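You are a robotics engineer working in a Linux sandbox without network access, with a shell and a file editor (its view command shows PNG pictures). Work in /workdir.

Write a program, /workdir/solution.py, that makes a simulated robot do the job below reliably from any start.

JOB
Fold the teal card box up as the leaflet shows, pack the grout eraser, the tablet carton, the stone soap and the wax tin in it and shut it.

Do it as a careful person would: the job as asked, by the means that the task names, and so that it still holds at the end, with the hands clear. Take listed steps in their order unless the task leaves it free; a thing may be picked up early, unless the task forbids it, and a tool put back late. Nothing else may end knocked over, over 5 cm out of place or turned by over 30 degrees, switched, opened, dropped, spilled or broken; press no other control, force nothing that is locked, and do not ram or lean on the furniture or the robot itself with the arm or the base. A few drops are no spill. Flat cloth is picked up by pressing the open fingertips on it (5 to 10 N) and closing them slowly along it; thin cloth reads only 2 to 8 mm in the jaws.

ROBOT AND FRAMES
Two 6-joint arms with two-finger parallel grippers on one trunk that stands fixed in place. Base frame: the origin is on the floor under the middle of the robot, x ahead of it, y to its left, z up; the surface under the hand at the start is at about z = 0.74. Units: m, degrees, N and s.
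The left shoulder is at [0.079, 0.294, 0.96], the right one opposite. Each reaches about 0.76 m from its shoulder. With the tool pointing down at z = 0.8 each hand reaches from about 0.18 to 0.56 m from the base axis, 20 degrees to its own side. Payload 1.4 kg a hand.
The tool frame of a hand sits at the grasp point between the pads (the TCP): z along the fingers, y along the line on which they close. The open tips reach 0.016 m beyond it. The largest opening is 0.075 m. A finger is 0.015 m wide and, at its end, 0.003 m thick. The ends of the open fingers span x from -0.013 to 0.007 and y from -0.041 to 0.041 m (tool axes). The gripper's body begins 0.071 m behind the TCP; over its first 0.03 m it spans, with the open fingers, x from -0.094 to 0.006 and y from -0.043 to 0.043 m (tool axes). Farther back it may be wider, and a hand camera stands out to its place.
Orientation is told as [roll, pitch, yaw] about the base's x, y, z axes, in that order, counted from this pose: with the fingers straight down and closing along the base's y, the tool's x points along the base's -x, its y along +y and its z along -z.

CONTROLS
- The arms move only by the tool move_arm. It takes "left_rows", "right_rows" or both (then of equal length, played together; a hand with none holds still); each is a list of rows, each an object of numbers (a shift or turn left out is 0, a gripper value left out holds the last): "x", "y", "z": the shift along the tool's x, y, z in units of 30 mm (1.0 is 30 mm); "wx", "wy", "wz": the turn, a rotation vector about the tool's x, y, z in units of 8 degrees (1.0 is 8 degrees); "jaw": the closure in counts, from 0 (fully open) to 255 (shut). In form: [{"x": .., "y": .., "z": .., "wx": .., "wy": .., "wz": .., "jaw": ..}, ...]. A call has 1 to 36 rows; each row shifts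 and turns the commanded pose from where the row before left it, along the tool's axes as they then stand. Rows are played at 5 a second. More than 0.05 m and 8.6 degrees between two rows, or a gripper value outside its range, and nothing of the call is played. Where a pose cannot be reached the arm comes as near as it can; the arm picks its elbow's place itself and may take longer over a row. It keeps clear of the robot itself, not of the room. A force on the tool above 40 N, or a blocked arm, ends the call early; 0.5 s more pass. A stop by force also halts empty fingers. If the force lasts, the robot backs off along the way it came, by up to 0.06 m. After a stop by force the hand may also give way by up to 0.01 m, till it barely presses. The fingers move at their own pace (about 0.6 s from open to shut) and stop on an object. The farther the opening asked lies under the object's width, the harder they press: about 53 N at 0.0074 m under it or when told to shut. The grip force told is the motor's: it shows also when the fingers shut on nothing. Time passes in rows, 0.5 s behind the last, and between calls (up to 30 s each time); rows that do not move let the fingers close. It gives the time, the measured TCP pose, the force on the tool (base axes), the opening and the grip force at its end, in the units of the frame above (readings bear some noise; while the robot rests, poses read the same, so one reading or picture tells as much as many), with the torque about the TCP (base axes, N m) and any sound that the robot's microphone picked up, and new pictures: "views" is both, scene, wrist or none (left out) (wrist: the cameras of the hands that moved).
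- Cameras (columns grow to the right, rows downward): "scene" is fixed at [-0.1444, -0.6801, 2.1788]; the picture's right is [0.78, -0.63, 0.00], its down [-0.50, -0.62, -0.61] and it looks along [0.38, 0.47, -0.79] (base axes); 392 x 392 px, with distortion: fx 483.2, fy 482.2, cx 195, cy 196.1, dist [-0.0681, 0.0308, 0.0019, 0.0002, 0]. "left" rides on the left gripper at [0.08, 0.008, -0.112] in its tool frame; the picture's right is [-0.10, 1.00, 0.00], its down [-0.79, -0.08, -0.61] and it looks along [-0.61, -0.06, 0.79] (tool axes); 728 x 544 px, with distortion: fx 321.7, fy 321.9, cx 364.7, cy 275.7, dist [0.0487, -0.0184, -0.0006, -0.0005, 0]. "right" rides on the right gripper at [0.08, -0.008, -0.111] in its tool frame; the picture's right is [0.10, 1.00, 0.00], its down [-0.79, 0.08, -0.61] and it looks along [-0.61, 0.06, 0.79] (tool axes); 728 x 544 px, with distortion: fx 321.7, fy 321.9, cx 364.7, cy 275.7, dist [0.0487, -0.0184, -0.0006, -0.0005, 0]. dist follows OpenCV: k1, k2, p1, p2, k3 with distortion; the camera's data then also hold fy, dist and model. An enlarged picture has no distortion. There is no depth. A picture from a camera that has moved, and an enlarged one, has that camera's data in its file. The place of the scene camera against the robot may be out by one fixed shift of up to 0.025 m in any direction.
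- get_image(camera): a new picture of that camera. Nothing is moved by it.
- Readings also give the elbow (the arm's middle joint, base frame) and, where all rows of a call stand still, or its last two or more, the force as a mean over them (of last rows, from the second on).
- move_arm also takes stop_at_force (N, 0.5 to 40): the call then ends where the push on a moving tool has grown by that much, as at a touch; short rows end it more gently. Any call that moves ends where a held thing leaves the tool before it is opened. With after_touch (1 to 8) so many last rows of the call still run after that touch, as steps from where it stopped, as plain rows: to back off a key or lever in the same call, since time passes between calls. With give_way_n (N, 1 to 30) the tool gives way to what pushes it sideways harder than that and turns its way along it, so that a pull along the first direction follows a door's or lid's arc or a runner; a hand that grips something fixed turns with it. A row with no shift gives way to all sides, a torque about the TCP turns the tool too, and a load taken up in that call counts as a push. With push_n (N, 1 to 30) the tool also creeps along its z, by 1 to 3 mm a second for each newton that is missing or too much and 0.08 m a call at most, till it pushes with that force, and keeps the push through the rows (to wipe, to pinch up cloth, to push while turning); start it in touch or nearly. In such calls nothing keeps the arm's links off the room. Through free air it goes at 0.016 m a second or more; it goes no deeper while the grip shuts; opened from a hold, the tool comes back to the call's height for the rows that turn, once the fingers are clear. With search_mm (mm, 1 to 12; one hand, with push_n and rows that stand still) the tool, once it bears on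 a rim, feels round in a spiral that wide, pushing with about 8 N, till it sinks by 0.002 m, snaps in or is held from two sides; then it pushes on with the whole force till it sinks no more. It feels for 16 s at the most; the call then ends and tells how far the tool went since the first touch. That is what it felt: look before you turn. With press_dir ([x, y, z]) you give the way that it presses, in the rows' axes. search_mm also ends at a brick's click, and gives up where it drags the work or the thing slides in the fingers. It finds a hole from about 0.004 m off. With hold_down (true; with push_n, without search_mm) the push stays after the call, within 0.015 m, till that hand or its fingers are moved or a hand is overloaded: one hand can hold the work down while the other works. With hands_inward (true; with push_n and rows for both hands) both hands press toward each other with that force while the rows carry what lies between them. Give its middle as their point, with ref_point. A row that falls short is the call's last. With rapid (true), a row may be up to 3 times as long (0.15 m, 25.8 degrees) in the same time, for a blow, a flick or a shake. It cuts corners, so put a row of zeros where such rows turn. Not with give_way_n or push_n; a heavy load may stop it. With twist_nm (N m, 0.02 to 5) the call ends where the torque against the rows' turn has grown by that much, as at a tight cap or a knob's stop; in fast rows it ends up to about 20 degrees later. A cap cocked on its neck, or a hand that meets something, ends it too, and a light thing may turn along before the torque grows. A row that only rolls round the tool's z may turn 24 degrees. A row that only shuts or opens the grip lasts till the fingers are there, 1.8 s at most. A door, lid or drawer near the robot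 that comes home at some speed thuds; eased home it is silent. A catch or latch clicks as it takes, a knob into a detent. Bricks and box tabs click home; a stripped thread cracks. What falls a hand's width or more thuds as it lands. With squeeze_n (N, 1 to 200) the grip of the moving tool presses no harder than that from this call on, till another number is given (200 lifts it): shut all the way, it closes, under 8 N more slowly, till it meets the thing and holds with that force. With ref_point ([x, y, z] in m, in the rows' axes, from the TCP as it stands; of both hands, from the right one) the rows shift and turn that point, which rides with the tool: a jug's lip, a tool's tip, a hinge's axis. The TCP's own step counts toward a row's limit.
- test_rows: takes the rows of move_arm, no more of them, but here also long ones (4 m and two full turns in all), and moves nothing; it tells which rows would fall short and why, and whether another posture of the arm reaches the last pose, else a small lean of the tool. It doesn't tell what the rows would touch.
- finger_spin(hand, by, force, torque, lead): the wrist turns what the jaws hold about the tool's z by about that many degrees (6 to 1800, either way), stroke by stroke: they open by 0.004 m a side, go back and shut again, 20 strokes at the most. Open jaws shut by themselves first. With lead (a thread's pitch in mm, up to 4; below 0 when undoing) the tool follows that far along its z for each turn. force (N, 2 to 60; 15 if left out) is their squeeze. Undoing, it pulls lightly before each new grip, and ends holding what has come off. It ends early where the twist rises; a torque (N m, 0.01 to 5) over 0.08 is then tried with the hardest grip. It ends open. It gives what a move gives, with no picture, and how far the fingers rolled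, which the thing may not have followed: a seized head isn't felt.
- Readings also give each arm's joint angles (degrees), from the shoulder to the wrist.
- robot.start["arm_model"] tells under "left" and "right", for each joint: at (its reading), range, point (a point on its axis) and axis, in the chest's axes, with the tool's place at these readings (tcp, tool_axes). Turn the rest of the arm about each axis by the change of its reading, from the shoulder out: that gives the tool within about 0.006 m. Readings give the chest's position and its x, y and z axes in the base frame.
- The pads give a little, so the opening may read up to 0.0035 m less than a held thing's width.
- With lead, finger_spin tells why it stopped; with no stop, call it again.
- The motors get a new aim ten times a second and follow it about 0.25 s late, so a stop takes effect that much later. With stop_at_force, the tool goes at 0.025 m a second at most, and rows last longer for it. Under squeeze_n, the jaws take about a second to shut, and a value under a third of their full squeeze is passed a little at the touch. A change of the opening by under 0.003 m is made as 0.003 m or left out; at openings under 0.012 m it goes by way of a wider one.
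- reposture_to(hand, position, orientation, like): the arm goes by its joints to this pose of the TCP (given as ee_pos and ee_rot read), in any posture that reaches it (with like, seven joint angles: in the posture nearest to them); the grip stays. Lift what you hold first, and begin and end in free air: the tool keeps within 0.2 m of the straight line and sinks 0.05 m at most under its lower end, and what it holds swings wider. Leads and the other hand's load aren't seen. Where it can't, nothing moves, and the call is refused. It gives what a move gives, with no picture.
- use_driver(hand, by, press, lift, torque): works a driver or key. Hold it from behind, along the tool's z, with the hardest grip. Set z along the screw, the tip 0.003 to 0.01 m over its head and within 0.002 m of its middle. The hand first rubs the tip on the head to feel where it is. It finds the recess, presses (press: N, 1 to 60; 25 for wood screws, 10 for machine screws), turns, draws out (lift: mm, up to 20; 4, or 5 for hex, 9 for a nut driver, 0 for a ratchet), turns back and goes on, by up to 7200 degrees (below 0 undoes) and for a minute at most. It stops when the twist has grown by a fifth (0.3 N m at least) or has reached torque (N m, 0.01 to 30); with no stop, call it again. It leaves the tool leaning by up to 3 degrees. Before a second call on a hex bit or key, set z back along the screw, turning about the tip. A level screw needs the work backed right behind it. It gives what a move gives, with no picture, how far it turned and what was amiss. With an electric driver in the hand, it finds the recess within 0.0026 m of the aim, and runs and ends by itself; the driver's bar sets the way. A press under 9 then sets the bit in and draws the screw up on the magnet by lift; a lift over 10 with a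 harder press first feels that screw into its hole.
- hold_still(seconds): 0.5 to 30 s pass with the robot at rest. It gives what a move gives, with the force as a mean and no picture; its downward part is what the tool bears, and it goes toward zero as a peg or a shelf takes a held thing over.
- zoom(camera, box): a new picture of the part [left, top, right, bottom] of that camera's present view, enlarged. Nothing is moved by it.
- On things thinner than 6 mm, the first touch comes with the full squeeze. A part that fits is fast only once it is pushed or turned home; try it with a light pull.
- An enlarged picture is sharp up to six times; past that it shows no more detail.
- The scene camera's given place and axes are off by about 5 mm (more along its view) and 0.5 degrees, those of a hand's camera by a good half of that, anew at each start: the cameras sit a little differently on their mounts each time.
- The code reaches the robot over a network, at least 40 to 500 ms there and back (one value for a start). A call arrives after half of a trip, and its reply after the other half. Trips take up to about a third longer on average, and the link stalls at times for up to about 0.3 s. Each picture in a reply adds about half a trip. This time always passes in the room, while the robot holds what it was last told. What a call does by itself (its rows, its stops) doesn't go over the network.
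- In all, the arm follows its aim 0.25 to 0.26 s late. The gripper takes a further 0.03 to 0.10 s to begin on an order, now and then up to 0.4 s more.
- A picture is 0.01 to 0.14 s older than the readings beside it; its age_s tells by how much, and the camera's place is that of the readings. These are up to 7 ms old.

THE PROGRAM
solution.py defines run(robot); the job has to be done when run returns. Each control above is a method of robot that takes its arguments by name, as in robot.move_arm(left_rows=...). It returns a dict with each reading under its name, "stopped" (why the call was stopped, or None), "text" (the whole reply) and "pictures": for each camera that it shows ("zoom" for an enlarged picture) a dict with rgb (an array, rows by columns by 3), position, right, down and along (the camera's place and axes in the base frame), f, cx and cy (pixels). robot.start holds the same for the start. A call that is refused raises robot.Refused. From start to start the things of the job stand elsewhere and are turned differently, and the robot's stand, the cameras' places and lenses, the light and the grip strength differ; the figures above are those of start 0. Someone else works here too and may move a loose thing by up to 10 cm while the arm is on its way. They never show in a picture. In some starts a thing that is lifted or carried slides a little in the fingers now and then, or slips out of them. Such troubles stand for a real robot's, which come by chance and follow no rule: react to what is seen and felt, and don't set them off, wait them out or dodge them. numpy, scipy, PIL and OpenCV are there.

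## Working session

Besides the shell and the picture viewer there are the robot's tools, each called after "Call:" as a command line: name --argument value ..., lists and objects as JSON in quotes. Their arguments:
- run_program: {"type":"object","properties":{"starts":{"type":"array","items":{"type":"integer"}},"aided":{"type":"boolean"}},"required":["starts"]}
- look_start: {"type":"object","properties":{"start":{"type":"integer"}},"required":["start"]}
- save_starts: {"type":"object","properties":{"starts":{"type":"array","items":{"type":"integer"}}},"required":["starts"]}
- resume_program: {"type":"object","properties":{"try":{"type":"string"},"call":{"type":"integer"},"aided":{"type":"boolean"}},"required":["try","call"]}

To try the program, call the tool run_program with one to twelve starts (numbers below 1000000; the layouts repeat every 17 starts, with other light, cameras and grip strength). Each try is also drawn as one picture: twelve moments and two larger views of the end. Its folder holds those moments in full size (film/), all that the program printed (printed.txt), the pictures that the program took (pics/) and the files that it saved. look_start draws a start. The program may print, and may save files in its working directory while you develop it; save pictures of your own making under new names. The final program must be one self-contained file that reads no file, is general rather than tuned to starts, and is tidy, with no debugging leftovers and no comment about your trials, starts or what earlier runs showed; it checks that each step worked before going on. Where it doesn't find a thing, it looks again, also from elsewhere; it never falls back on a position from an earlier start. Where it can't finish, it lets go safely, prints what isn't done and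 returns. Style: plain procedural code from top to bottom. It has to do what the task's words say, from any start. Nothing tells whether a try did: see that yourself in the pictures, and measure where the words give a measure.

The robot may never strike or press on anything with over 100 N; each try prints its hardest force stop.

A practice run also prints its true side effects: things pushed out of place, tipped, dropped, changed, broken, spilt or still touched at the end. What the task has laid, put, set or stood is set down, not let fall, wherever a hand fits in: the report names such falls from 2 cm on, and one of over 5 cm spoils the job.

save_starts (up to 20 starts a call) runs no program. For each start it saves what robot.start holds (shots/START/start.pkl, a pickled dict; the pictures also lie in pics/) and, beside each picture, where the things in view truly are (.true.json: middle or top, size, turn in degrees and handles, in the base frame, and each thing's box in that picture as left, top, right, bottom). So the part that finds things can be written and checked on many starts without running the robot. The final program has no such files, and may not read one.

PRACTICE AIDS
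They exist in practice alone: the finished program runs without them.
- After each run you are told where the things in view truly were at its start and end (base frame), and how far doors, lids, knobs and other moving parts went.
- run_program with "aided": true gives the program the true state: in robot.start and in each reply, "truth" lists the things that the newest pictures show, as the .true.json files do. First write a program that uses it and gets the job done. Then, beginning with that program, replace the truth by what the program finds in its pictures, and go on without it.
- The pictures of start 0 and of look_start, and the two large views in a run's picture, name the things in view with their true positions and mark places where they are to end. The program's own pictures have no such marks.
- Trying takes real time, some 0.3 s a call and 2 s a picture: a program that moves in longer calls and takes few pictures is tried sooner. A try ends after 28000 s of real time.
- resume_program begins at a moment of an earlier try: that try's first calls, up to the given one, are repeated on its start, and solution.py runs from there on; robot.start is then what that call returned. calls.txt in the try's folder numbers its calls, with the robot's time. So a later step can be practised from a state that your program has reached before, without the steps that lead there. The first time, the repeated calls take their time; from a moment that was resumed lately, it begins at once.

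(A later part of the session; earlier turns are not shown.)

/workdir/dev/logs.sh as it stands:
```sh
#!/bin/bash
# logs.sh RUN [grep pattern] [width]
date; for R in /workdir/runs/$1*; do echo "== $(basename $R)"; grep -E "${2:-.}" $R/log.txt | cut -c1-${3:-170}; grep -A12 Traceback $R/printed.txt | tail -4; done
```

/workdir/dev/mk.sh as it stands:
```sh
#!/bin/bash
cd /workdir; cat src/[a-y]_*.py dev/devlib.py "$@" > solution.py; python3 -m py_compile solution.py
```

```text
truly, at the start (base frame, m): teal card box middle [0.414, 0.162, 0.741], turned 29.0 degrees; grout eraser middle [0.261, -0.152, 0.753], turned 54.0 degrees; teal card box inside top [0.413, 0.164, 0.743], turned 29.0 degrees; tablet carton middle [0.378, -0.113, 0.753], turned 54.0 degrees; stone soap middle [0.319, -0.071, 0.753], turned 54.0 degrees; wax tin middle [0.319, -0.194, 0.753], turned -36.0 degrees; teal card box back wall middle [0.371, 0.24, 0.741], turned to -0.0 degrees (shut 90.0, open 0.0); teal card box left side middle [0.319, 0.109, 0.741], turned to 0.0 degrees (shut 90.0, open 0.0); teal card box left back ear middle [0.276, 0.187, 0.741], turned to 0.0 degrees (shut 90.0, open 0.0); grey goods tray middle [0.319, -0.133, 0.746], turned -36.0 degrees; teal card box front wall middle [0.457, 0.084, 0.741], turned to -0.0 degrees (shut 90.0, open 0.0); teal card box left front ear middle [0.363, 0.029, 0.741], turned to -0.0 degrees (shut 90.0, open 0.0); teal card box lid middle [0.33, 0.314, 0.741], turned to -0.0 degrees (shut 90.0, open 0.0); teal card box left lid wing middle [0.242, 0.268, 0.741], turned to 0.0 degrees (shut 90.0, open 0.0); teal card box wall top middle [0.47, 0.061, 0.741], turned to -0.0 degrees (shut 90.0, open 0.0); teal card box right side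 middle [0.51, 0.215, 0.741], turned to 0.0 degrees (shut 90.0, open 0.0)
truly, at the end (base frame, m): teal card box middle [0.414, 0.162, 0.741], turned 29.0 degrees; grout eraser middle [0.261, -0.152, 0.753], turned 54.0 degrees; teal card box inside top [0.413, 0.164, 0.743], turned 29.0 degrees; tablet carton middle [0.378, -0.113, 0.753], turned 54.0 degrees; stone soap middle [0.319, -0.071, 0.753], turned 54.0 degrees; wax tin middle [0.319, -0.194, 0.753], turned -36.0 degrees; teal card box lid flap middle [0.291, 0.383, 0.741], turned to 0.0 degrees (shut 90.0, open 0.0); teal card box lid middle [0.33, 0.314, 0.741], turned to -0.0 degrees (shut 90.0, open 0.0); teal card box right lid wing middle [0.415, 0.364, 0.741], turned to 0.0 degrees (shut 90.0, open 0.0); grey goods tray middle [0.319, -0.133, 0.746], turned -36.0 degrees; teal card box left lid wing middle [0.242, 0.268, 0.741], turned to 0.0 degrees (shut 90.0, open 0.0); teal card box back wall middle [0.371, 0.24, 0.741], turned to -0.0 degrees (shut 90.0, open 0.0); teal card box right back ear middle [0.466, 0.292, 0.741], turned to 0.0 degrees (shut 90.0, open 0.0); teal card box left back ear middle [0.276, 0.187, 0.741], turned to 0.0 degrees (shut 90.0, open 0.0); teal card box left front ear middle [0.363, 0.029, 0.741], turned to -0.0 degrees (shut 90.0, open 0.0); teal card box right side middle [0.51, 0.215, 0.741], turned to 0.0 degrees (shut 90.0, open 0.0)
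truly, parts that move: teal card box back wall turns from 90 (shut) to 0 (open) degrees: -0 at the start, -0 to -0 on the way, -0 at the end; teal card box left side turns from 90 (shut) to 0 (open) degrees: 0 at the start, 0 to 0 on the way, 0 at the end; teal card box left back ear turns from 90 (shut) to 0 (open) degrees: 0 at the start, 0 to 0 on the way, 0 at the end; teal card box front wall turns from 90 (shut) to 0 (open) degrees: -0 at the start, -0 to -0 on the way, -0 at the end; teal card box left front ear turns from 90 (shut) to 0 (open) degrees: -0 at the start, -0 to -0 on the way, -0 at the end; teal card box lid turns from 90 (shut) to 0 (open) degrees: -0 at the start, -0 to -0 on the way, -0 at the end; teal card box left lid wing turns from 90 (shut) to 0 (open) degrees: 0 at the start, 0 to 0 on the way, 0 at the end; teal card box wall top turns from 90 (shut) to 0 (open) degrees: -0 at the start, -0 to -0 on the way, -0 at the end

start 30: the program ran to its end; ended at 51 s after 39 calls; force stops 0; side effects: none; picture: runs/046_start30/film.png
truly, at the start (base frame, m): teal card box middle [0.477, 0.055, 0.741], turned 54.0 degrees; grout eraser middle [0.534, -0.337, 0.753], turned 142.0 degrees; teal card box inside top [0.476, 0.056, 0.743], turned 54.0 degrees; tablet carton middle [0.499, -0.219, 0.753], turned 142.0 degrees; stone soap middle [0.455, -0.276, 0.753], turned 142.0 degrees; wax tin middle [0.578, -0.28, 0.753], turned 52.0 degrees; teal card box left lid wing middle [0.276, 0.077, 0.741], turned to 0.0 degrees (shut 90.0, open 0.0); teal card box left back ear middle [0.341, 0.018, 0.741], turned to 0.0 degrees (shut 90.0, open 0.0); teal card box lid middle [0.336, 0.156, 0.741], turned to -0.0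 degrees (shut 90.0, open 0.0); teal card box lid flap middle [0.272, 0.202, 0.741], turned to 0.0 degrees (shut 90.0, open 0.0); teal card box back wall middle [0.405, 0.107, 0.741], turned to -0.0 degrees (shut 90.0, open 0.0); teal card box left side middle [0.413, -0.034, 0.741], turned to 0.0 degrees (shut 90.0, open 0.0); teal card box right lid wing middle [0.392, 0.238, 0.741], turned to 0.0 degrees (shut 90.0, open 0.0); teal card box right back ear middle [0.469, 0.195, 0.741], turned to 0.0 degrees (shut 90.0, open 0.0); teal card box left front ear middle [0.488, -0.087, 0.741], turned to -0.0 degrees (shut 90.0, open 0.0); teal card box right side middle [0.541, 0.143, 0.741], turned to 0.0 degrees (shut 90.0, open 0.0)
truly, at the end (base frame, m): teal card box middle [0.477, 0.055, 0.741], turned 54.0 degrees; grout eraser middle [0.534, -0.337, 0.753], turned 142.0 degrees; teal card box inside top [0.476, 0.056, 0.743], turned 54.0 degrees; tablet carton middle [0.499, -0.219, 0.753], turned 142.0 degrees; stone soap middle [0.455, -0.276, 0.753], turned 142.0 degrees; wax tin middle [0.578, -0.28, 0.753], turned 52.0 degrees; grey goods tray middle [0.516, -0.278, 0.746], turned 52.0 degrees; teal card box right lid wing middle [0.392, 0.238, 0.741], turned to 0.0 degrees (shut 90.0, open 0.0); teal card box lid flap middle [0.272, 0.202, 0.741], turned to 0.0 degrees (shut 90.0, open 0.0); teal card box lid middle [0.336, 0.156, 0.741], turned to -0.0 degrees (shut 90.0, open 0.0); teal card box right back ear middle [0.469, 0.195, 0.741], turned to 0.0 degrees (shut 90.0, open 0.0); teal card box left front ear middle [0.488, -0.087, 0.741], turned to -0.0 degrees (shut 90.0, open 0.0); teal card box back wall middle [0.405, 0.107, 0.741], turned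 to -0.0 degrees (shut 90.0, open 0.0); teal card box left lid wing middle [0.276, 0.077, 0.741], turned to 0.0 degrees (shut 90.0, open 0.0); teal card box left side middle [0.413, -0.034, 0.741], turned to 0.0 degrees (shut 90.0, open 0.0); teal card box right side middle [0.541, 0.143, 0.741], turned to 0.0 degrees (shut 90.0, open 0.0)
truly, parts that move: teal card box left lid wing turns from 90 (shut) to 0 (open) degrees: 0 at the start, 0 to 0 on the way, 0 at the end; teal card box left back ear turns from 90 (shut) to 0 (open) degrees: 0 at the start, 0 to 0 on the way, 0 at the end; teal card box lid turns from 90 (shut) to 0 (open) degrees: -0 at the start, -0 to -0 on the way, -0 at the end; teal card box lid flap turns from 90 (shut) to 0 (open) degrees: 0 at the start, 0 to 0 on the way, 0 at the end; teal card box back wall turns from 90 (shut) to 0 (open) degrees: -0 at the start, -0 to -0 on the way, -0 at the end; teal card box left side turns from 90 (shut) to 0 (open) degrees: 0 at the start, 0 to 0 on the way, 0 at the end; teal card box right lid wing turns from 90 (shut) to 0 (open) degrees: 0 at the start, 0 to 0 on the way, 0 at the end; teal card box right back ear turns from 90 (shut) to 0 (open) degrees: 0 at the start, 0 to 0 on the way, 0 at the end

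start 33: the program ran to its end; ended at 54 s after 39 calls; force stops 0; side effects: none; picture: runs/046_start33/film.png
truly, at the start (base frame, m): teal card box middle [0.44, 0.21, 0.741], turned -42.0 degrees; grout eraser middle [0.377, -0.04, 0.753], turned -85.0 degrees; teal card box inside top [0.441, 0.211, 0.743], turned -42.0 degrees; tablet carton middle [0.315, -0.147, 0.753], turned -85.0 degrees; stone soap middle [0.386, -0.14, 0.753], turned -85.0 degrees; wax tin middle [0.305, -0.047, 0.753], turned -175.0 degrees; teal card box front wall middle [0.38, 0.144, 0.741], turned to -0.0 degrees (shut 90.0, open 0.0); teal card box left front ear middle [0.297, 0.215, 0.741], turned to -0.0 degrees (shut 90.0, open 0.0); teal card box wall top middle [0.362, 0.125, 0.741], turned to -0.0 degrees (shut 90.0, open 0.0); teal card box inner wall middle [0.345, 0.106, 0.741], turned to 0.0 degrees (shut 90.0, open 0.0); teal card box left side middle [0.359, 0.283, 0.741], turned to 0.0 degrees (shut 90.0, open 0.0); grey goods tray middle [0.346, -0.094, 0.746], turned -175.0 degrees; teal card box right front ear middle [0.459, 0.069, 0.741], turned to -0.0 degrees (shut 90.0, open 0.0); teal card box back wall middle [0.5, 0.276, 0.741], turned to -0.0 degrees (shut 90.0, open 0.0); teal card box left back ear middle [0.418, 0.349, 0.741], turned to 0.0 degrees (shut 90.0, open 0.0); teal card box right side middle [0.521, 0.137, 0.741], turned to 0.0 degrees (shut 90.0, open 0.0)
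truly, at the end (base frame, m): teal card box middle [0.44, 0.21, 0.741], turned -42.0 degrees; grout eraser middle [0.377, -0.04, 0.753], turned -85.0 degrees; teal card box inside top [0.441, 0.211, 0.743], turned -42.0 degrees; tablet carton middle [0.315, -0.147, 0.753], turned -85.0 degrees; stone soap middle [0.386, -0.14, 0.753], turned -85.0 degrees; wax tin middle [0.305, -0.047, 0.753], turned -175.0 degrees; teal card box left back ear middle [0.418, 0.349, 0.741], turned to 0.0 degrees (shut 90.0, open 0.0); grey goods tray middle [0.346, -0.094, 0.746], turned -175.0 degrees; teal card box left side middle [0.359, 0.283, 0.741], turned to 0.0 degrees (shut 90.0, open 0.0); teal card box left lid wing middle [0.484, 0.407, 0.741], turned to 0.0 degrees (shut 90.0, open 0.0); teal card box left front ear middle [0.297, 0.215, 0.741], turned to -0.0 degrees (shut 90.0, open 0.0); teal card box back wall middle [0.5, 0.276, 0.741], turned to -0.0 degrees (shut 90.0, open 0.0); teal card box lid middle [0.556, 0.339, 0.741], turned to -0.0 degrees (shut 90.0, open 0.0); teal card box front wall middle [0.38, 0.144, 0.741], turned to -0.0 degrees (shut 90.0, open 0.0); teal card box right front ear middle [0.459, 0.069, 0.741], turned to -0.0 degrees (shut 90.0, open 0.0); teal card box lid flap middle [0.609, 0.398, 0.741], turned to 0.0 degrees (shut 90.0, open 0.0)
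truly, parts that move: teal card box front wall turns from 90 (shut) to 0 (open) degrees: -0 at the start, -0 to -0 on the way, -0 at the end; teal card box left front ear turns from 90 (shut) to 0 (open) degrees: -0 at the start, -0 to -0 on the way, -0 at the end; teal card box wall top turns from 90 (shut) to 0 (open) degrees: -0 at the start, -0 to -0 on the way, -0 at the end; teal card box inner wall turns from 90 (shut) to 0 (open) degrees: 0 at the start, 0 to 0 on the way, 0 at the end; teal card box left side turns from 90 (shut) to 0 (open) degrees: 0 at the start, 0 to 0 on the way, 0 at the end; teal card box right front ear turns from 90 (shut) to 0 (open) degrees: -0 at the start, -0 to -0 on the way, -0 at the end; teal card box back wall turns from 90 (shut) to 0 (open) degrees: -0 at the start, -0 to -0 on the way, -0 at the end; teal card box left back ear turns from 90 (shut) to 0 (open) degrees: 0 at the start, 0 to 0 on the way, 0 at the end

start 19: the program ran to its end; ended at 56 s after 37 calls; force stops 0; side effects: none; picture: runs/046_start19/film.png
truly, at the start (base frame, m): teal card box middle [0.368, 0.155, 0.741], turned -112.0 degrees; grout eraser middle [0.494, -0.237, 0.753], turned 136.0 degrees; teal card box inside top [0.369, 0.155, 0.743], turned -112.0 degrees; tablet carton middle [0.472, -0.116, 0.753], turned 136.0 degrees; stone soap middle [0.422, -0.167, 0.753], turned 136.0 degrees; wax tin middle [0.544, -0.185, 0.753], turned 46.0 degrees; teal card box right front ear middle [0.242, 0.088, 0.741], turned to -0.0 degrees (shut 90.0, open 0.0); teal card box right side middle [0.328, 0.054, 0.741], turned to 0.0 degrees (shut 90.0, open 0.0); teal card box front wall middle [0.285, 0.188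, 0.741], turned to -0.0 degrees (shut 90.0, open 0.0); grey goods tray middle [0.483, -0.176, 0.746], turned 46.0 degrees; teal card box wall top middle [0.261, 0.198, 0.741], turned to -0.0 degrees (shut 90.0, open 0.0); teal card box right back ear middle [0.41, 0.022, 0.741], turned to 0.0 degrees (shut 90.0, open 0.0); teal card box inner wall middle [0.237, 0.207, 0.741], turned to -0.0 degrees (shut 90.0, open 0.0); teal card box back wall middle [0.451, 0.123, 0.741], turned to -0.0 degrees (shut 90.0, open 0.0); teal card box right lid wing middle [0.495, -0.001, 0.741], turned to 0.0 degrees (shut 90.0, open 0.0); teal card box left front ear middle [0.323, 0.291, 0.741], turned to -0.0 degrees (shut 90.0, open 0.0)
truly, at the end (base frame, m): teal card box middle [0.368, 0.155, 0.741], turned -112.0 degrees; grout eraser middle [0.494, -0.237, 0.753], turned 136.0 degrees; teal card box inside top [0.369, 0.155, 0.743], turned -112.0 degrees; tablet carton middle [0.472, -0.116, 0.753], turned 136.0 degrees; stone soap middle [0.422, -0.167, 0.753], turned 136.0 degrees; wax tin middle [0.544, -0.185, 0.753], turned 46.0 degrees; grey goods tray middle [0.483, -0.176, 0.746], turned 46.0 degrees; teal card box left front ear middle [0.323, 0.291, 0.741], turned to -0.0 degrees (shut 90.0, open 0.0); teal card box left side middle [0.408, 0.257, 0.741], turned to 0.0 degrees (shut 90.0, open 0.0); teal card box inner wall middle [0.237, 0.207, 0.741], turned to -0.0 degrees (shut 90.0, open 0.0); teal card box wall top middle [0.261, 0.198, 0.741], turned to -0.0 degrees (shut 90.0, open 0.0); teal card box front wall middle [0.285, 0.188, 0.741], turned to -0.0 degrees (shut 90.0, open 0.0); teal card box right lid wing middle [0.495, -0.001, 0.741], turned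 to 0.0 degrees (shut 90.0, open 0.0); teal card box right back ear middle [0.41, 0.022, 0.741], turned to 0.0 degrees (shut 90.0, open 0.0); teal card box left back ear middle [0.49, 0.224, 0.741], turned to 0.0 degrees (shut 90.0, open 0.0); teal card box right side middle [0.328, 0.054, 0.741], turned to 0.0 degrees (shut 90.0, open 0.0)
truly, parts that move: teal card box right front ear turns from 90 (shut) to 0 (open) degrees: -0 at the start, -0 to -0 on the way, -0 at the end; teal card box right side turns from 90 (shut) to 0 (open) degrees: 0 at the start, 0 to 0 on the way, 0 at the end; teal card box front wall turns from 90 (shut) to 0 (open) degrees: -0 at the start, -0 to -0 on the way, -0 at the end; teal card box wall top turns from 90 (shut) to 0 (open) degrees: -0 at the start, -0 to -0 on the way, -0 at the end; teal card box right back ear turns from 90 (shut) to 0 (open) degrees: 0 at the start, 0 to 0 on the way, 0 at the end; teal card box inner wall turns from 90 (shut) to 0 (open) degrees: -0 at the start, -0 to -0 on the way, -0 at the end; teal card box back wall turns from 90 (shut) to 0 (open) degrees: -0 at the start, -0 to -0 on the way, -0 at the end; teal card box right lid wing turns from 90 (shut) to 0 (open) degrees: 0 at the start, 0 to 0 on the way, 0 at the end

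start 27: the program ran to its end; ended at 90 s after 73 calls; force stops 0; side effects: none; picture: runs/046_start27/film.png
truly, at the start (base frame, m): teal card box middle [0.511, 0.164, 0.741], turned -72.0 degrees; grout eraser middle [0.542, -0.214, 0.753], turned 136.0 degrees; teal card box inside top [0.512, 0.164, 0.743], turned -72.0 degrees; tablet carton middle [0.519, -0.093, 0.753], turned 136.0 degrees; stone soap middle [0.47, -0.145, 0.753], turned 136.0 degrees; wax tin middle [0.591, -0.162, 0.753], turned 46.0 degrees; teal card box inner wall middle [0.377, 0.119, 0.741], turned to 0.0 degrees (shut 90.0, open 0.0); teal card box wall top middle [0.402, 0.127, 0.741], turned to -0.0 degrees (shut 90.0, open 0.0); teal card box front wall middle [0.426, 0.135, 0.741], turned to -0.0 degrees (shut 90.0, open 0.0); teal card box right front ear middle [0.458, 0.031, 0.741], turned to -0.0 degrees (shut 90.0, open 0.0); teal card box left front ear middle [0.389, 0.238, 0.741], turned to -0.0 degrees (shut 90.0, open 0.0); teal card box right side middle [0.545, 0.06, 0.741], turned to 0.0 degrees (shut 90.0, open 0.0); teal card box left side middle [0.476, 0.267, 0.741], turned to 0.0 degrees (shut 90.0, open 0.0); grey goods tray middle [0.53, -0.154, 0.746], turned 46.0 degrees; teal card box back wall middle [0.596, 0.192, 0.741], turned to -0.0 degrees (shut 90.0, open 0.0); teal card box right back ear middle [0.629, 0.088, 0.741], turned to 0.0 degrees (shut 90.0, open 0.0)
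truly, at the end (base frame, m): teal card box middle [0.511, 0.164, 0.741], turned -72.0 degrees; grout eraser middle [0.542, -0.214, 0.753], turned 136.0 degrees; teal card box inside top [0.512, 0.164, 0.743], turned -72.0 degrees; tablet carton middle [0.519, -0.093, 0.753], turned 136.0 degrees; stone soap middle [0.47, -0.145, 0.753], turned 136.0 degrees; wax tin middle [0.591, -0.162, 0.753], turned 46.0 degrees; grey goods tray middle [0.53, -0.154, 0.746], turned 46.0 degrees; teal card box left front ear middle [0.389, 0.238, 0.741], turned to -0.0 degrees (shut 90.0, open 0.0); teal card box left side middle [0.476, 0.267, 0.741], turned to 0.0 degrees (shut 90.0, open 0.0); teal card box left back ear middle [0.56, 0.295, 0.741], turned to 0.0 degrees (shut 90.0, open 0.0); teal card box right front ear middle [0.458, 0.031, 0.741], turned to -0.0 degrees (shut 90.0, open 0.0); teal card box wall top middle [0.402, 0.127, 0.741], turned to -0.0 degrees (shut 90.0, open 0.0); teal card box front wall middle [0.426, 0.135, 0.741], turned to -0.0 degrees (shut 90.0, open 0.0); teal card box inner wall middle [0.377, 0.119, 0.741], turned to 0.0 degrees (shut 90.0, open 0.0); teal card box right side middle [0.545, 0.06, 0.741], turned to 0.0 degrees (shut 90.0, open 0.0); teal card box left lid wing middle [0.646, 0.313, 0.741], turned to 0.0 degrees (shut 90.0, open 0.0)
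truly, parts that move: teal card box inner wall turns from 90 (shut) to 0 (open) degrees: 0 at the start, 0 to 0 on the way, 0 at the end; teal card box wall top turns from 90 (shut) to 0 (open) degrees: -0 at the start, -0 to -0 on the way, -0 at the end; teal card box front wall turns from 90 (shut) to 0 (open) degrees: -0 at the start, -0 to -0 on the way, -0 at the end; teal card box right front ear turns from 90 (shut) to 0 (open) degrees: -0 at the start, -0 to -0 on the way, -0 at the end; teal card box left front ear turns from 90 (shut) to 0 (open) degrees: -0 at the start, -0 to -0 on the way, -0 at the end; teal card box right side turns from 90 (shut) to 0 (open) degrees: 0 at the start, 0 to 0 on the way, 0 at the end; teal card box left side turns from 90 (shut) to 0 (open) degrees: 0 at the start, 0 to 0 on the way, 0 at the end; teal card box back wall turns from 90 (shut) to 0 (open) degrees: -0 at the start, -0 to -0 on the way, -0 at the end

start 32: the program ran to its end; ended at 50 s after 39 calls; force stops 0; side effects: none; picture: runs/046_start32/film.png
truly, at the start (base frame, m): teal card box middle [0.504, 0.168, 0.741], turned -43.0 degrees; grout eraser middle [0.511, -0.138, 0.753], turned -177.0 degrees; teal card box inside top [0.505, 0.169, 0.743], turned -43.0 degrees; tablet carton middle [0.407, -0.071, 0.753], turned -177.0 degrees; stone soap middle [0.411, -0.143, 0.753], turned -177.0 degrees; wax tin middle [0.507, -0.066, 0.753], turned 93.0 degrees; teal card box left front ear middle [0.362, 0.175, 0.741], turned to -0.0 degrees (shut 90.0, open 0.0); teal card box inner wall middle [0.408, 0.065, 0.741], turned to 0.0 degrees (shut 90.0, open 0.0); teal card box wall top middle [0.425, 0.084, 0.741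], turned to -0.0 degrees (shut 90.0, open 0.0); teal card box front wall middle [0.443, 0.103, 0.741], turned to -0.0 degrees (shut 90.0, open 0.0); grey goods tray middle [0.459, -0.104, 0.746], turned 93.0 degrees; teal card box left side middle [0.425, 0.242, 0.741], turned to 0.0 degrees (shut 90.0, open 0.0); teal card box right front ear middle [0.521, 0.026, 0.741], turned to -0.0 degrees (shut 90.0, open 0.0); teal card box right side middle [0.584, 0.093, 0.741], turned to 0.0 degrees (shut 90.0, open 0.0); teal card box left back ear middle [0.485, 0.307, 0.741], turned to 0.0 degrees (shut 90.0, open 0.0); teal card box back wall middle [0.565, 0.233, 0.741], turned to -0.0 degrees (shut 90.0, open 0.0)
truly, at the end (base frame, m): teal card box middle [0.504, 0.168, 0.741], turned -43.0 degrees; grout eraser middle [0.511, -0.138, 0.753], turned -177.0 degrees; teal card box inside top [0.505, 0.169, 0.743], turned -43.0 degrees; tablet carton middle [0.407, -0.071, 0.753], turned -177.0 degrees; stone soap middle [0.411, -0.143, 0.753], turned -177.0 degrees; wax tin middle [0.507, -0.066, 0.753], turned 93.0 degrees; grey goods tray middle [0.459, -0.104, 0.746], turned 93.0 degrees; teal card box left back ear middle [0.485, 0.307, 0.741], turned to 0.0 degrees (shut 90.0, open 0.0); teal card box left side middle [0.425, 0.242, 0.741], turned to 0.0 degrees (shut 90.0, open 0.0); teal card box right front ear middle [0.521, 0.026, 0.741], turned to -0.0 degrees (shut 90.0, open 0.0); teal card box inner wall middle [0.408, 0.065, 0.741], turned to 0.0 degrees (shut 90.0, open 0.0); teal card box left lid wing middle [0.552, 0.364, 0.741], turned to 0.0 degrees (shut 90.0, open 0.0); teal card box left front ear middle [0.362, 0.175, 0.741], turned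 to -0.0 degrees (shut 90.0, open 0.0); teal card box wall top middle [0.425, 0.084, 0.741], turned to -0.0 degrees (shut 90.0, open 0.0); teal card box front wall middle [0.443, 0.103, 0.741], turned to -0.0 degrees (shut 90.0, open 0.0); teal card box right side middle [0.584, 0.093, 0.741], turned to 0.0 degrees (shut 90.0, open 0.0)
truly, parts that move: teal card box left front ear turns from 90 (shut) to 0 (open) degrees: -0 at the start, -0 to -0 on the way, -0 at the end; teal card box inner wall turns from 90 (shut) to 0 (open) degrees: 0 at the start, 0 to 0 on the way, 0 at the end; teal card box wall top turns from 90 (shut) to 0 (open) degrees: -0 at the start, -0 to -0 on the way, -0 at the end; teal card box front wall turns from 90 (shut) to 0 (open) degrees: -0 at the start, -0 to -0 on the way, -0 at the end; teal card box left side turns from 90 (shut) to 0 (open) degrees: 0 at the start, 0 to 0 on the way, 0 at the end; teal card box right front ear turns from 90 (shut) to 0 (open) degrees: -0 at the start, -0 to -0 on the way, -0 at the end; teal card box right side turns from 90 (shut) to 0 (open) degrees: 0 at the start, 0 to 0 on the way, 0 at the end; teal card box left back ear turns from 90 (shut) to 0 (open) degrees: 0 at the start, 0 to 0 on the way, 0 at the end
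```

```bash
cd /workdir; dev/logs.sh 046 . 150 | sed -E 's/\| eraser.*//'
```

```text
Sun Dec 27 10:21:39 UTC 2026
== 046_start18
begin 6563.387115478516
gauge [ 0.   0.  -0.7] [ 4.4 -3.2  0. ] t 38.9
cpu 9.234079058
  GOODS carton[ 0. -1.]1 soap[-1. -1.]1 eraser[0. 1.]1 tin[4. 0.]0 
  TRAY [-1. -2.] 0 true [ 522. -135.] 85.0
CKPT x 37 t 50.7 real 160
cpu 9.950006328
== 046_start19
begin 6627.4699630737305
gauge [ 0.   0.  -0.2] [-5.7 -2.8  0. ] t 44.1
cpu 8.854259568
  GOODS carton[-0. -3.]0 soap[-1. -1.]2 eraser[-2. -3.]-1 tin[-3. -2.]0 
  TRAY [ 1. -0.] 0 true [ 483. -176.] 46.0
CKPT x 37 t 55.6 real 150
cpu 9.504970408
== 046_start20
begin 6569.569339752197
gauge [0.  0.  0.3] [-14.2  -0.3   0. ] t 37.0
cpu 7.960531968
  GOODS carton[4. 0.]-1 soap[ 5. -1.]3 eraser[ 3. -1.]-0 tin[ 4. -1.]0 
  TRAY [-0. -2.] 1 true [389.  12.] -59.0
37 slide_tray r [26 -352 4] e[0 -3 2] r[-1 0 0] F[1 4 3] w2 g56 | box 0,0,-0 z0 t0  | 
38 let_go r [26 -352 69] e[2 -1 0] r[0 0 0] F[0 1 -1] w28 g0 | box 0,0,-0 z0 t0  | 
  GOODS carton[ 5. -1.]1 soap[ 4. -1.]3 eraser[1. 0.]-2 tin[0. 1.]0 
  TRAY [ 1. -4.] 0 true [ 392. -114.] -58.0
CKPT x 44 t 67.0 real 190
cpu 9.653110578
== 046_start23
begin 6506.048962831497
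gauge [ 0.   0.  -0.7] [0.1 0.5 0. ] t 50.3
cpu 9.045356279
  GOODS carton[5. 0.]-3 soap[2. 1.]-5 eraser[3. 3.]-0 tin[1. 4.]0 
  TRAY [3. 2.] 0 true [ 510. -297.] -99.0
CKPT x 39 t 65.0 real 179
cpu 9.731258559
== 046_start24
begin 6631.919482946396
gauge [0.  0.  0.3] [5.6 2.2 0. ] t 44.6
cpu 8.850128377
  GOODS carton[-2. -3.]1 soap[-3. -5.]-1 eraser[-3. -4.]-0 tin[ 3. -9.]0 
  TRAY [-1. -4.] -1 true [466. -84.] -54.0
CKPT x 37 t 55.5 real 151
cpu 9.535942127
== 046_start25
begin 6575.045286655426
gauge [0.  0.  0.2] [-6.3  2.9  0. ] t 37.2
cpu 8.470992247
  GOODS carton[ 5. -2.]2 soap[ 4. -3.]-0 eraser[ 2. -1.]1 tin[ 2. -1.]0 
  TRAY [4. 1.] 0 true [ 481. -266.] -130.0
CKPT x 37 t 47.5 real 142
cpu 9.148703407
== 046_start27
begin 6642.986284255981
gauge [0.  0.  0.7] [-12.5   3.4   0. ] t 79.6
cpu 16.437060148
  GOODS carton[-3. -4.]1 soap[-5. -2.]-1 eraser[-5. -4.]-1 tin[ 3. -8.]0 
  TRAY [-2. -2.] 0 true [ 530. -154.] 46.0
CKPT x 73 t 89.9 real 238
cpu 17.135629307
== 046_start28
begin 6503.582983016968
gauge [0.  0.  0.5] [7.4 0.9 0. ] t 36.5
cpu 9.697867609
  GOODS carton[-2. -1.]1 soap[-3. -1.]1 eraser[-2. -1.]1 tin[-3. -0.]0 
  TRAY [-2. -3.] 0 true [ 433. -123.] -41.0
CKPT x 37 t 47.7 real 148
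cpu 10.301732839
== 046_start29
begin 6637.236088752747
gauge [ 0.   0.  -0.1] [ 1.6 -1.1  0. ] t 38.9
cpu 9.172377257
  GOODS carton[ 1. -2.]-1 soap[ 2. -0.]1 eraser[-1. -0.]-4 tin[ 2. -4.]0 
  TRAY [-1. -1.] 0 true [ 319. -133.] -36.0
CKPT x 39 t 51.9 real 148
cpu 10.060313067
== 046_start30
begin 6507.44961643219
gauge [0.  0.  0.8] [-5.1  5.5  0. ] t 39.2
cpu 9.114209709
  GOODS carton[-4.  1.]-3 soap[-4.  4.]2 eraser[-1. -2.]2 tin[-1. -3.]0 
  TRAY [-2. -2.] 1 true [ 516. -278.] 52.0
CKPT x 39 t 51.3 real 154
cpu 9.883116059
== 046_start32
begin 6570.233937740326
gauge [ 0.   0.  -0.2] [-3.2 -0.1  0. ] t 37.6
cpu 8.406456564
  GOODS carton[1. 0.]-0 soap[1. 1.]-2 eraser[1. 1.]-0 tin[ 5. -1.]0 
  TRAY [ 0. -0.] 0 true [ 459. -104.] 93.0
CKPT x 39 t 49.9 real 151
cpu 9.214058904
== 046_start33
begin 6505.874440193176
gauge [0.  0.  0.6] [-16.8   4.6   0. ] t 39.9
cpu 9.440932458
  GOODS carton[-1. -1.]2 soap[-2. -1.]2 eraser[-2. -3.]1 tin[-2. -2.]0 
  TRAY [-2. -1.] 1 true [346. -94.] -175.0
CKPT x 39 t 53.2 real 161
cpu 10.137672608
```

```bash
cd /workdir; dev/mk.sh dev/m1.py; cat dev/m1.py; grep -n "^LIMIT" dev/devlib.py
```

```text
def run(robot):
    restore(robot); dev(PICS=1,QUIET=bool(SIM),HIDE=ALL)
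    steps(clear_the_way,raise_sides,close_front,close_back,shape_lid,pack_goods,close_lid,put_tray_back)
12:LIMIT=4000
```

Call:
run_program --starts '[35,37,40,41,42,45,46,47,50,34,39,44]' --aided true

```text
start 35: the program ran to its end; ended at 593 s after 246 calls; force stops 0; side effects: none; picture: runs/047_start35/film.png
truly, at the start (base frame, m): teal card box middle [0.42, 0.203, 0.741], turned -64.0 degrees; grout eraser middle [0.568, -0.175, 0.753], turned 175.0 degrees; teal card box inside top [0.421, 0.204, 0.743], turned -64.0 degrees; tablet carton middle [0.475, -0.095, 0.753], turned 175.0 degrees; stone soap middle [0.469, -0.167, 0.753], turned 175.0 degrees; wax tin middle [0.574, -0.104, 0.753], turned 85.0 degrees; teal card box inner wall middle [0.293, 0.143, 0.741], turned to 0.0 degrees (shut 90.0, open 0.0); teal card box wall top middle [0.316, 0.154, 0.741], turned to -0.0 degrees (shut 90.0, open 0.0); teal card box front wall middle [0.339, 0.165, 0.741], turned to -0.0 degrees (shut 90.0, open 0.0); teal card box right front ear middle [0.384, 0.065, 0.741], turned to -0.0 degrees (shut 90.0, open 0.0); teal card box left front ear middle [0.29, 0.262, 0.741], turned to -0.0 degrees (shut 90.0, open 0.0); teal card box right side middle [0.467, 0.105, 0.741], turned to 0.0 degrees (shut 90.0, open 0.0); teal card box left side middle [0.373, 0.302, 0.741], turned to 0.0 degrees (shut 90.0, open 0.0); teal card box back wall middle [0.5, 0.242, 0.741], turned to -0.0 degrees (shut 90.0, open 0.0); teal card box right back ear middle [0.547, 0.143, 0.741], turned to 0.0 degrees (shut 90.0, open 0.0); teal card box left back ear middle [0.453, 0.34, 0.741], turned to 0.0 degrees (shut 90.0, open 0.0)
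truly, at the end (base frame, m): teal card box middle [0.356, 0.128, 0.741], turned -1.0 degrees; grout eraser middle [0.568, -0.175, 0.753], turned 175.0 degrees; teal card box inside top [0.356, 0.13, 0.743], turned -1.0 degrees; tablet carton middle [0.475, -0.095, 0.753], turned 175.0 degrees; stone soap middle [0.469, -0.167, 0.753], turned 175.0 degrees; wax tin middle [0.574, -0.104, 0.753], turned 85.0 degrees; teal card box lid flap middle [0.361, 0.315, 0.872], turned to -0.7 degrees (shut 90.0, open 0.0); teal card box lid middle [0.36, 0.272, 0.805], turned to 42.4 degrees (shut 90.0, open 0.0); teal card box left lid wing middle [0.261, 0.275, 0.807], turned to 0.6 degrees (shut 90.0, open 0.0); teal card box right lid wing middle [0.458, 0.271, 0.807], turned to 0.1 degrees (shut 90.0, open 0.0); teal card box left back ear middle [0.297, 0.193, 0.764], turned to 90.7 degrees (shut 90.0, open 0.0); teal card box back wall middle [0.358, 0.217, 0.747], turned to 14.9 degrees (shut 90.0, open 0.0); teal card box right back ear middle [0.419, 0.191, 0.764], turned to 87.3 degrees (shut 90.0, open 0.0); teal card box left side middle [0.27, 0.13, 0.764], turned to 89.7 degrees (shut 90.0, open 0.0); teal card box right side middle [0.443, 0.126, 0.764], turned to 89.6 degrees (shut 90.0, open 0.0); teal card box wall top middle [0.355, 0.065, 0.787], turned to 81.6 degrees (shut 90.0, open 0.0)
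truly, parts that move: teal card box inner wall turns from 90 (shut) to 0 (open) degrees: 0 at the start, 0 to 110.5 on the way, 97.4 at the end; teal card box wall top turns from 90 (shut) to 0 (open) degrees: -0 at the start, -0.2 to 98.5 on the way, 81.6 at the end; teal card box front wall turns from 90 (shut) to 0 (open) degrees: -0 at the start, -1.4 to 90.7 on the way, 89.4 at the end; teal card box right front ear turns from 90 (shut) to 0 (open) degrees: -0 at the start, -27.8 to 154.8 on the way, 89.6 at the end; teal card box left front ear turns from 90 (shut) to 0 (open) degrees: -0 at the start, -27.8 to 155.4 on the way, 89.6 at the end; teal card box right side turns from 90 (shut) to 0 (open) degrees: 0 at the start, 0 to 147.8 on the way, 89.6 at the end; teal card box left side turns from 90 (shut) to 0 (open) degrees: 0 at the start, 0 to 148 on the way, 89.7 at the end; teal card box back wall turns from 90 (shut) to 0 (open) degrees: -0 at the start, -0.6 to 40.3 on the way, 14.9 at the end

start 37: the program ran to its end; ended at 713 s after 283 calls; force stops 0; side effects: box tray was pushed out of place; picture: runs/047_start37/film.png
truly, at the start (base frame, m): teal card box middle [0.356, 0.309, 0.741], turned -6.0 degrees; grout eraser middle [0.328, 0.017, 0.753], turned 31.0 degrees; teal card box inside top [0.356, 0.31, 0.743], turned -6.0 degrees; tablet carton middle [0.45, 0.008, 0.753], turned 31.0 degrees; stone soap middle [0.413, 0.069, 0.753], turned 31.0 degrees; wax tin middle [0.365, -0.044, 0.753], turned -59.0 degrees; grey goods tray middle [0.389, 0.012, 0.746], turned -59.0 degrees; teal card box front wall middle [0.348, 0.22, 0.741], turned to -0.0 degrees (shut 90.0, open 0.0); teal card box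 wall top middle [0.345, 0.194, 0.741], turned to -0.0 degrees (shut 90.0, open 0.0); teal card box inner wall middle [0.343, 0.169, 0.741], turned to 0.0 degrees (shut 90.0, open 0.0); teal card box left front ear middle [0.239, 0.228, 0.741], turned to -0.0 degrees (shut 90.0, open 0.0); teal card box left side middle [0.248, 0.319, 0.741], turned to 0.0 degrees (shut 90.0, open 0.0); teal card box right front ear middle [0.456, 0.207, 0.741], turned to -0.0 degrees (shut 90.0, open 0.0); teal card box right side middle [0.465, 0.298, 0.741], turned to 0.0 degrees (shut 90.0, open 0.0); teal card box back wall middle [0.365, 0.398, 0.741], turned to -0.0 degrees (shut 90.0, open 0.0); teal card box left back ear middle [0.256, 0.408, 0.741], turned to 0.0 degrees (shut 90.0, open 0.0)
truly, at the end (base frame, m): teal card box middle [0.375, 0.127, 0.741], turned -1.0 degrees; grout eraser middle [0.329, -0.107, 0.753], turned 31.0 degrees; teal card box inside top [0.375, 0.128, 0.743], turned -1.0 degrees; tablet carton middle [0.453, -0.118, 0.753], turned 32.0 degrees; stone soap middle [0.417, -0.051, 0.753], turned 31.0 degrees; wax tin middle [0.367, -0.17, 0.753], turned -58.0 degrees; teal card box lid flap middle [0.378, 0.31, 0.875], turned to 1.1 degrees (shut 90.0, open 0.0); teal card box lid middle [0.378, 0.269, 0.807], turned to 42.3 degrees (shut 90.0, open 0.0); teal card box left lid wing middle [0.279, 0.272, 0.809], turned to 0.3 degrees (shut 90.0, open 0.0); teal card box right lid wing middle [0.476, 0.268, 0.809], turned to 0.1 degrees (shut 90.0, open 0.0); teal card box left back ear middle [0.315, 0.191, 0.764], turned to 90.6 degrees (shut 90.0, open 0.0); teal card box back wall middle [0.377, 0.215, 0.748], turned to 16.2 degrees (shut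 90.0, open 0.0); teal card box right back ear middle [0.437, 0.189, 0.764], turned to 89.6 degrees (shut 90.0, open 0.0); teal card box left side middle [0.289, 0.128, 0.764], turned to 89.9 degrees (shut 90.0, open 0.0); teal card box right side middle [0.462, 0.125, 0.764], turned to 89.8 degrees (shut 90.0, open 0.0); teal card box wall top middle [0.374, 0.063, 0.787], turned to 83.9 degrees (shut 90.0, open 0.0)
truly, parts that move: teal card box front wall turns from 90 (shut) to 0 (open) degrees: -0 at the start, -0.5 to 90.7 on the way, 89.4 at the end; teal card box wall top turns from 90 (shut) to 0 (open) degrees: -0 at the start, -0.2 to 98.4 on the way, 83.9 at the end; teal card box inner wall turns from 90 (shut) to 0 (open) degrees: 0 at the start, 0 to 106.2 on the way, 95.1 at the end; teal card box left front ear turns from 90 (shut) to 0 (open) degrees: -0 at the start, -27.3 to 156.1 on the way, 89.6 at the end; teal card box left side turns from 90 (shut) to 0 (open) degrees: 0 at the start, 0 to 147.5 on the way, 89.9 at the end; teal card box right front ear turns from 90 (shut) to 0 (open) degrees: -0 at the start, -26.5 to 153.9 on the way, 89.6 at the end; teal card box right side turns from 90 (shut) to 0 (open) degrees: 0 at the start, -0.1 to 147.3 on the way, 89.8 at the end; teal card box back wall turns from 90 (shut) to 0 (open) degrees: -0 at the start, -0.6 to 41.4 on the way, 16.2 at the end

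start 40: the program ran to its end; ended at 697 s after 270 calls; force stops 1, the hardest at 40 N; side effects: none; picture: runs/047_start40/film.png
truly, at the start (base frame, m): teal card box middle [0.367, -0.004, 0.741], turned -111.0 degrees; grout eraser middle [0.466, -0.254, 0.753], turned -9.0 degrees; teal card box inside top [0.369, -0.005, 0.743], turned -111.0 degrees; tablet carton middle [0.553, -0.34, 0.753], turned -9.0 degrees; stone soap middle [0.565, -0.269, 0.753], turned -9.0 degrees; wax tin middle [0.455, -0.325, 0.753], turned -99.0 degrees; teal card box front wall middle [0.284, 0.028, 0.741], turned to -0.0 degrees (shut 90.0, open 0.0); teal card box wall top middle [0.26, 0.038, 0.741], turned to -0.0 degrees (shut 90.0, open 0.0); teal card box inner wall middle [0.237, 0.047, 0.741], turned to 0.0 degrees (shut 90.0, open 0.0); teal card box right front ear middle [0.242, -0.072, 0.741], turned to -0.0 degrees (shut 90.0, open 0.0); teal card box right side middle [0.328, -0.106, 0.741], turned to 0.0 degrees (shut 90.0, open 0.0); teal card box left front ear middle [0.322, 0.131, 0.741], turned to -0.0 degrees (shut 90.0, open 0.0); teal card box left side middle [0.407, 0.097, 0.741], turned to 0.0 degrees (shut 90.0, open 0.0); teal card box back wall middle [0.451, -0.037, 0.741], turned to -0.0 degrees (shut 90.0, open 0.0); teal card box right back ear middle [0.41, -0.138, 0.741], turned to 0.0 degrees (shut 90.0, open 0.0); teal card box left back ear middle [0.49, 0.065, 0.741], turned to 0.0 degrees (shut 90.0, open 0.0)
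truly, at the end (base frame, m): teal card box middle [0.37, 0.127, 0.741], turned -1.0 degrees; grout eraser middle [0.466, -0.254, 0.753], turned -9.0 degrees; teal card box inside top [0.37, 0.128, 0.743], turned -1.0 degrees; tablet carton middle [0.553, -0.34, 0.753], turned -9.0 degrees; stone soap middle [0.565, -0.269, 0.753], turned -9.0 degrees; wax tin middle [0.455, -0.325, 0.753], turned -99.0 degrees; teal card box lid flap middle [0.372, 0.309, 0.873], turned to -1.3 degrees (shut 90.0, open 0.0); teal card box lid middle [0.372, 0.269, 0.805], turned to 46.6 degrees (shut 90.0, open 0.0); teal card box left lid wing middle [0.273, 0.271, 0.807], turned to 0.7 degrees (shut 90.0, open 0.0); teal card box right lid wing middle [0.471, 0.269, 0.807], turned to 0.1 degrees (shut 90.0, open 0.0); teal card box left back ear middle [0.309, 0.191, 0.764], turned to 89.8 degrees (shut 90.0, open 0.0); teal card box back wall middle [0.371, 0.215, 0.747], turned to 12.8 degrees (shut 90.0, open 0.0); teal card box right back ear middle [0.432, 0.191, 0.764], turned to 85.5 degrees (shut 90.0, open 0.0); teal card box left side middle [0.283, 0.128, 0.764], turned to 89.1 degrees (shut 90.0, open 0.0); teal card box right side middle [0.456, 0.126, 0.764], turned to 90.2 degrees (shut 90.0, open 0.0); teal card box wall top middle [0.369, 0.063, 0.787], turned to 88.1 degrees (shut 90.0, open 0.0)
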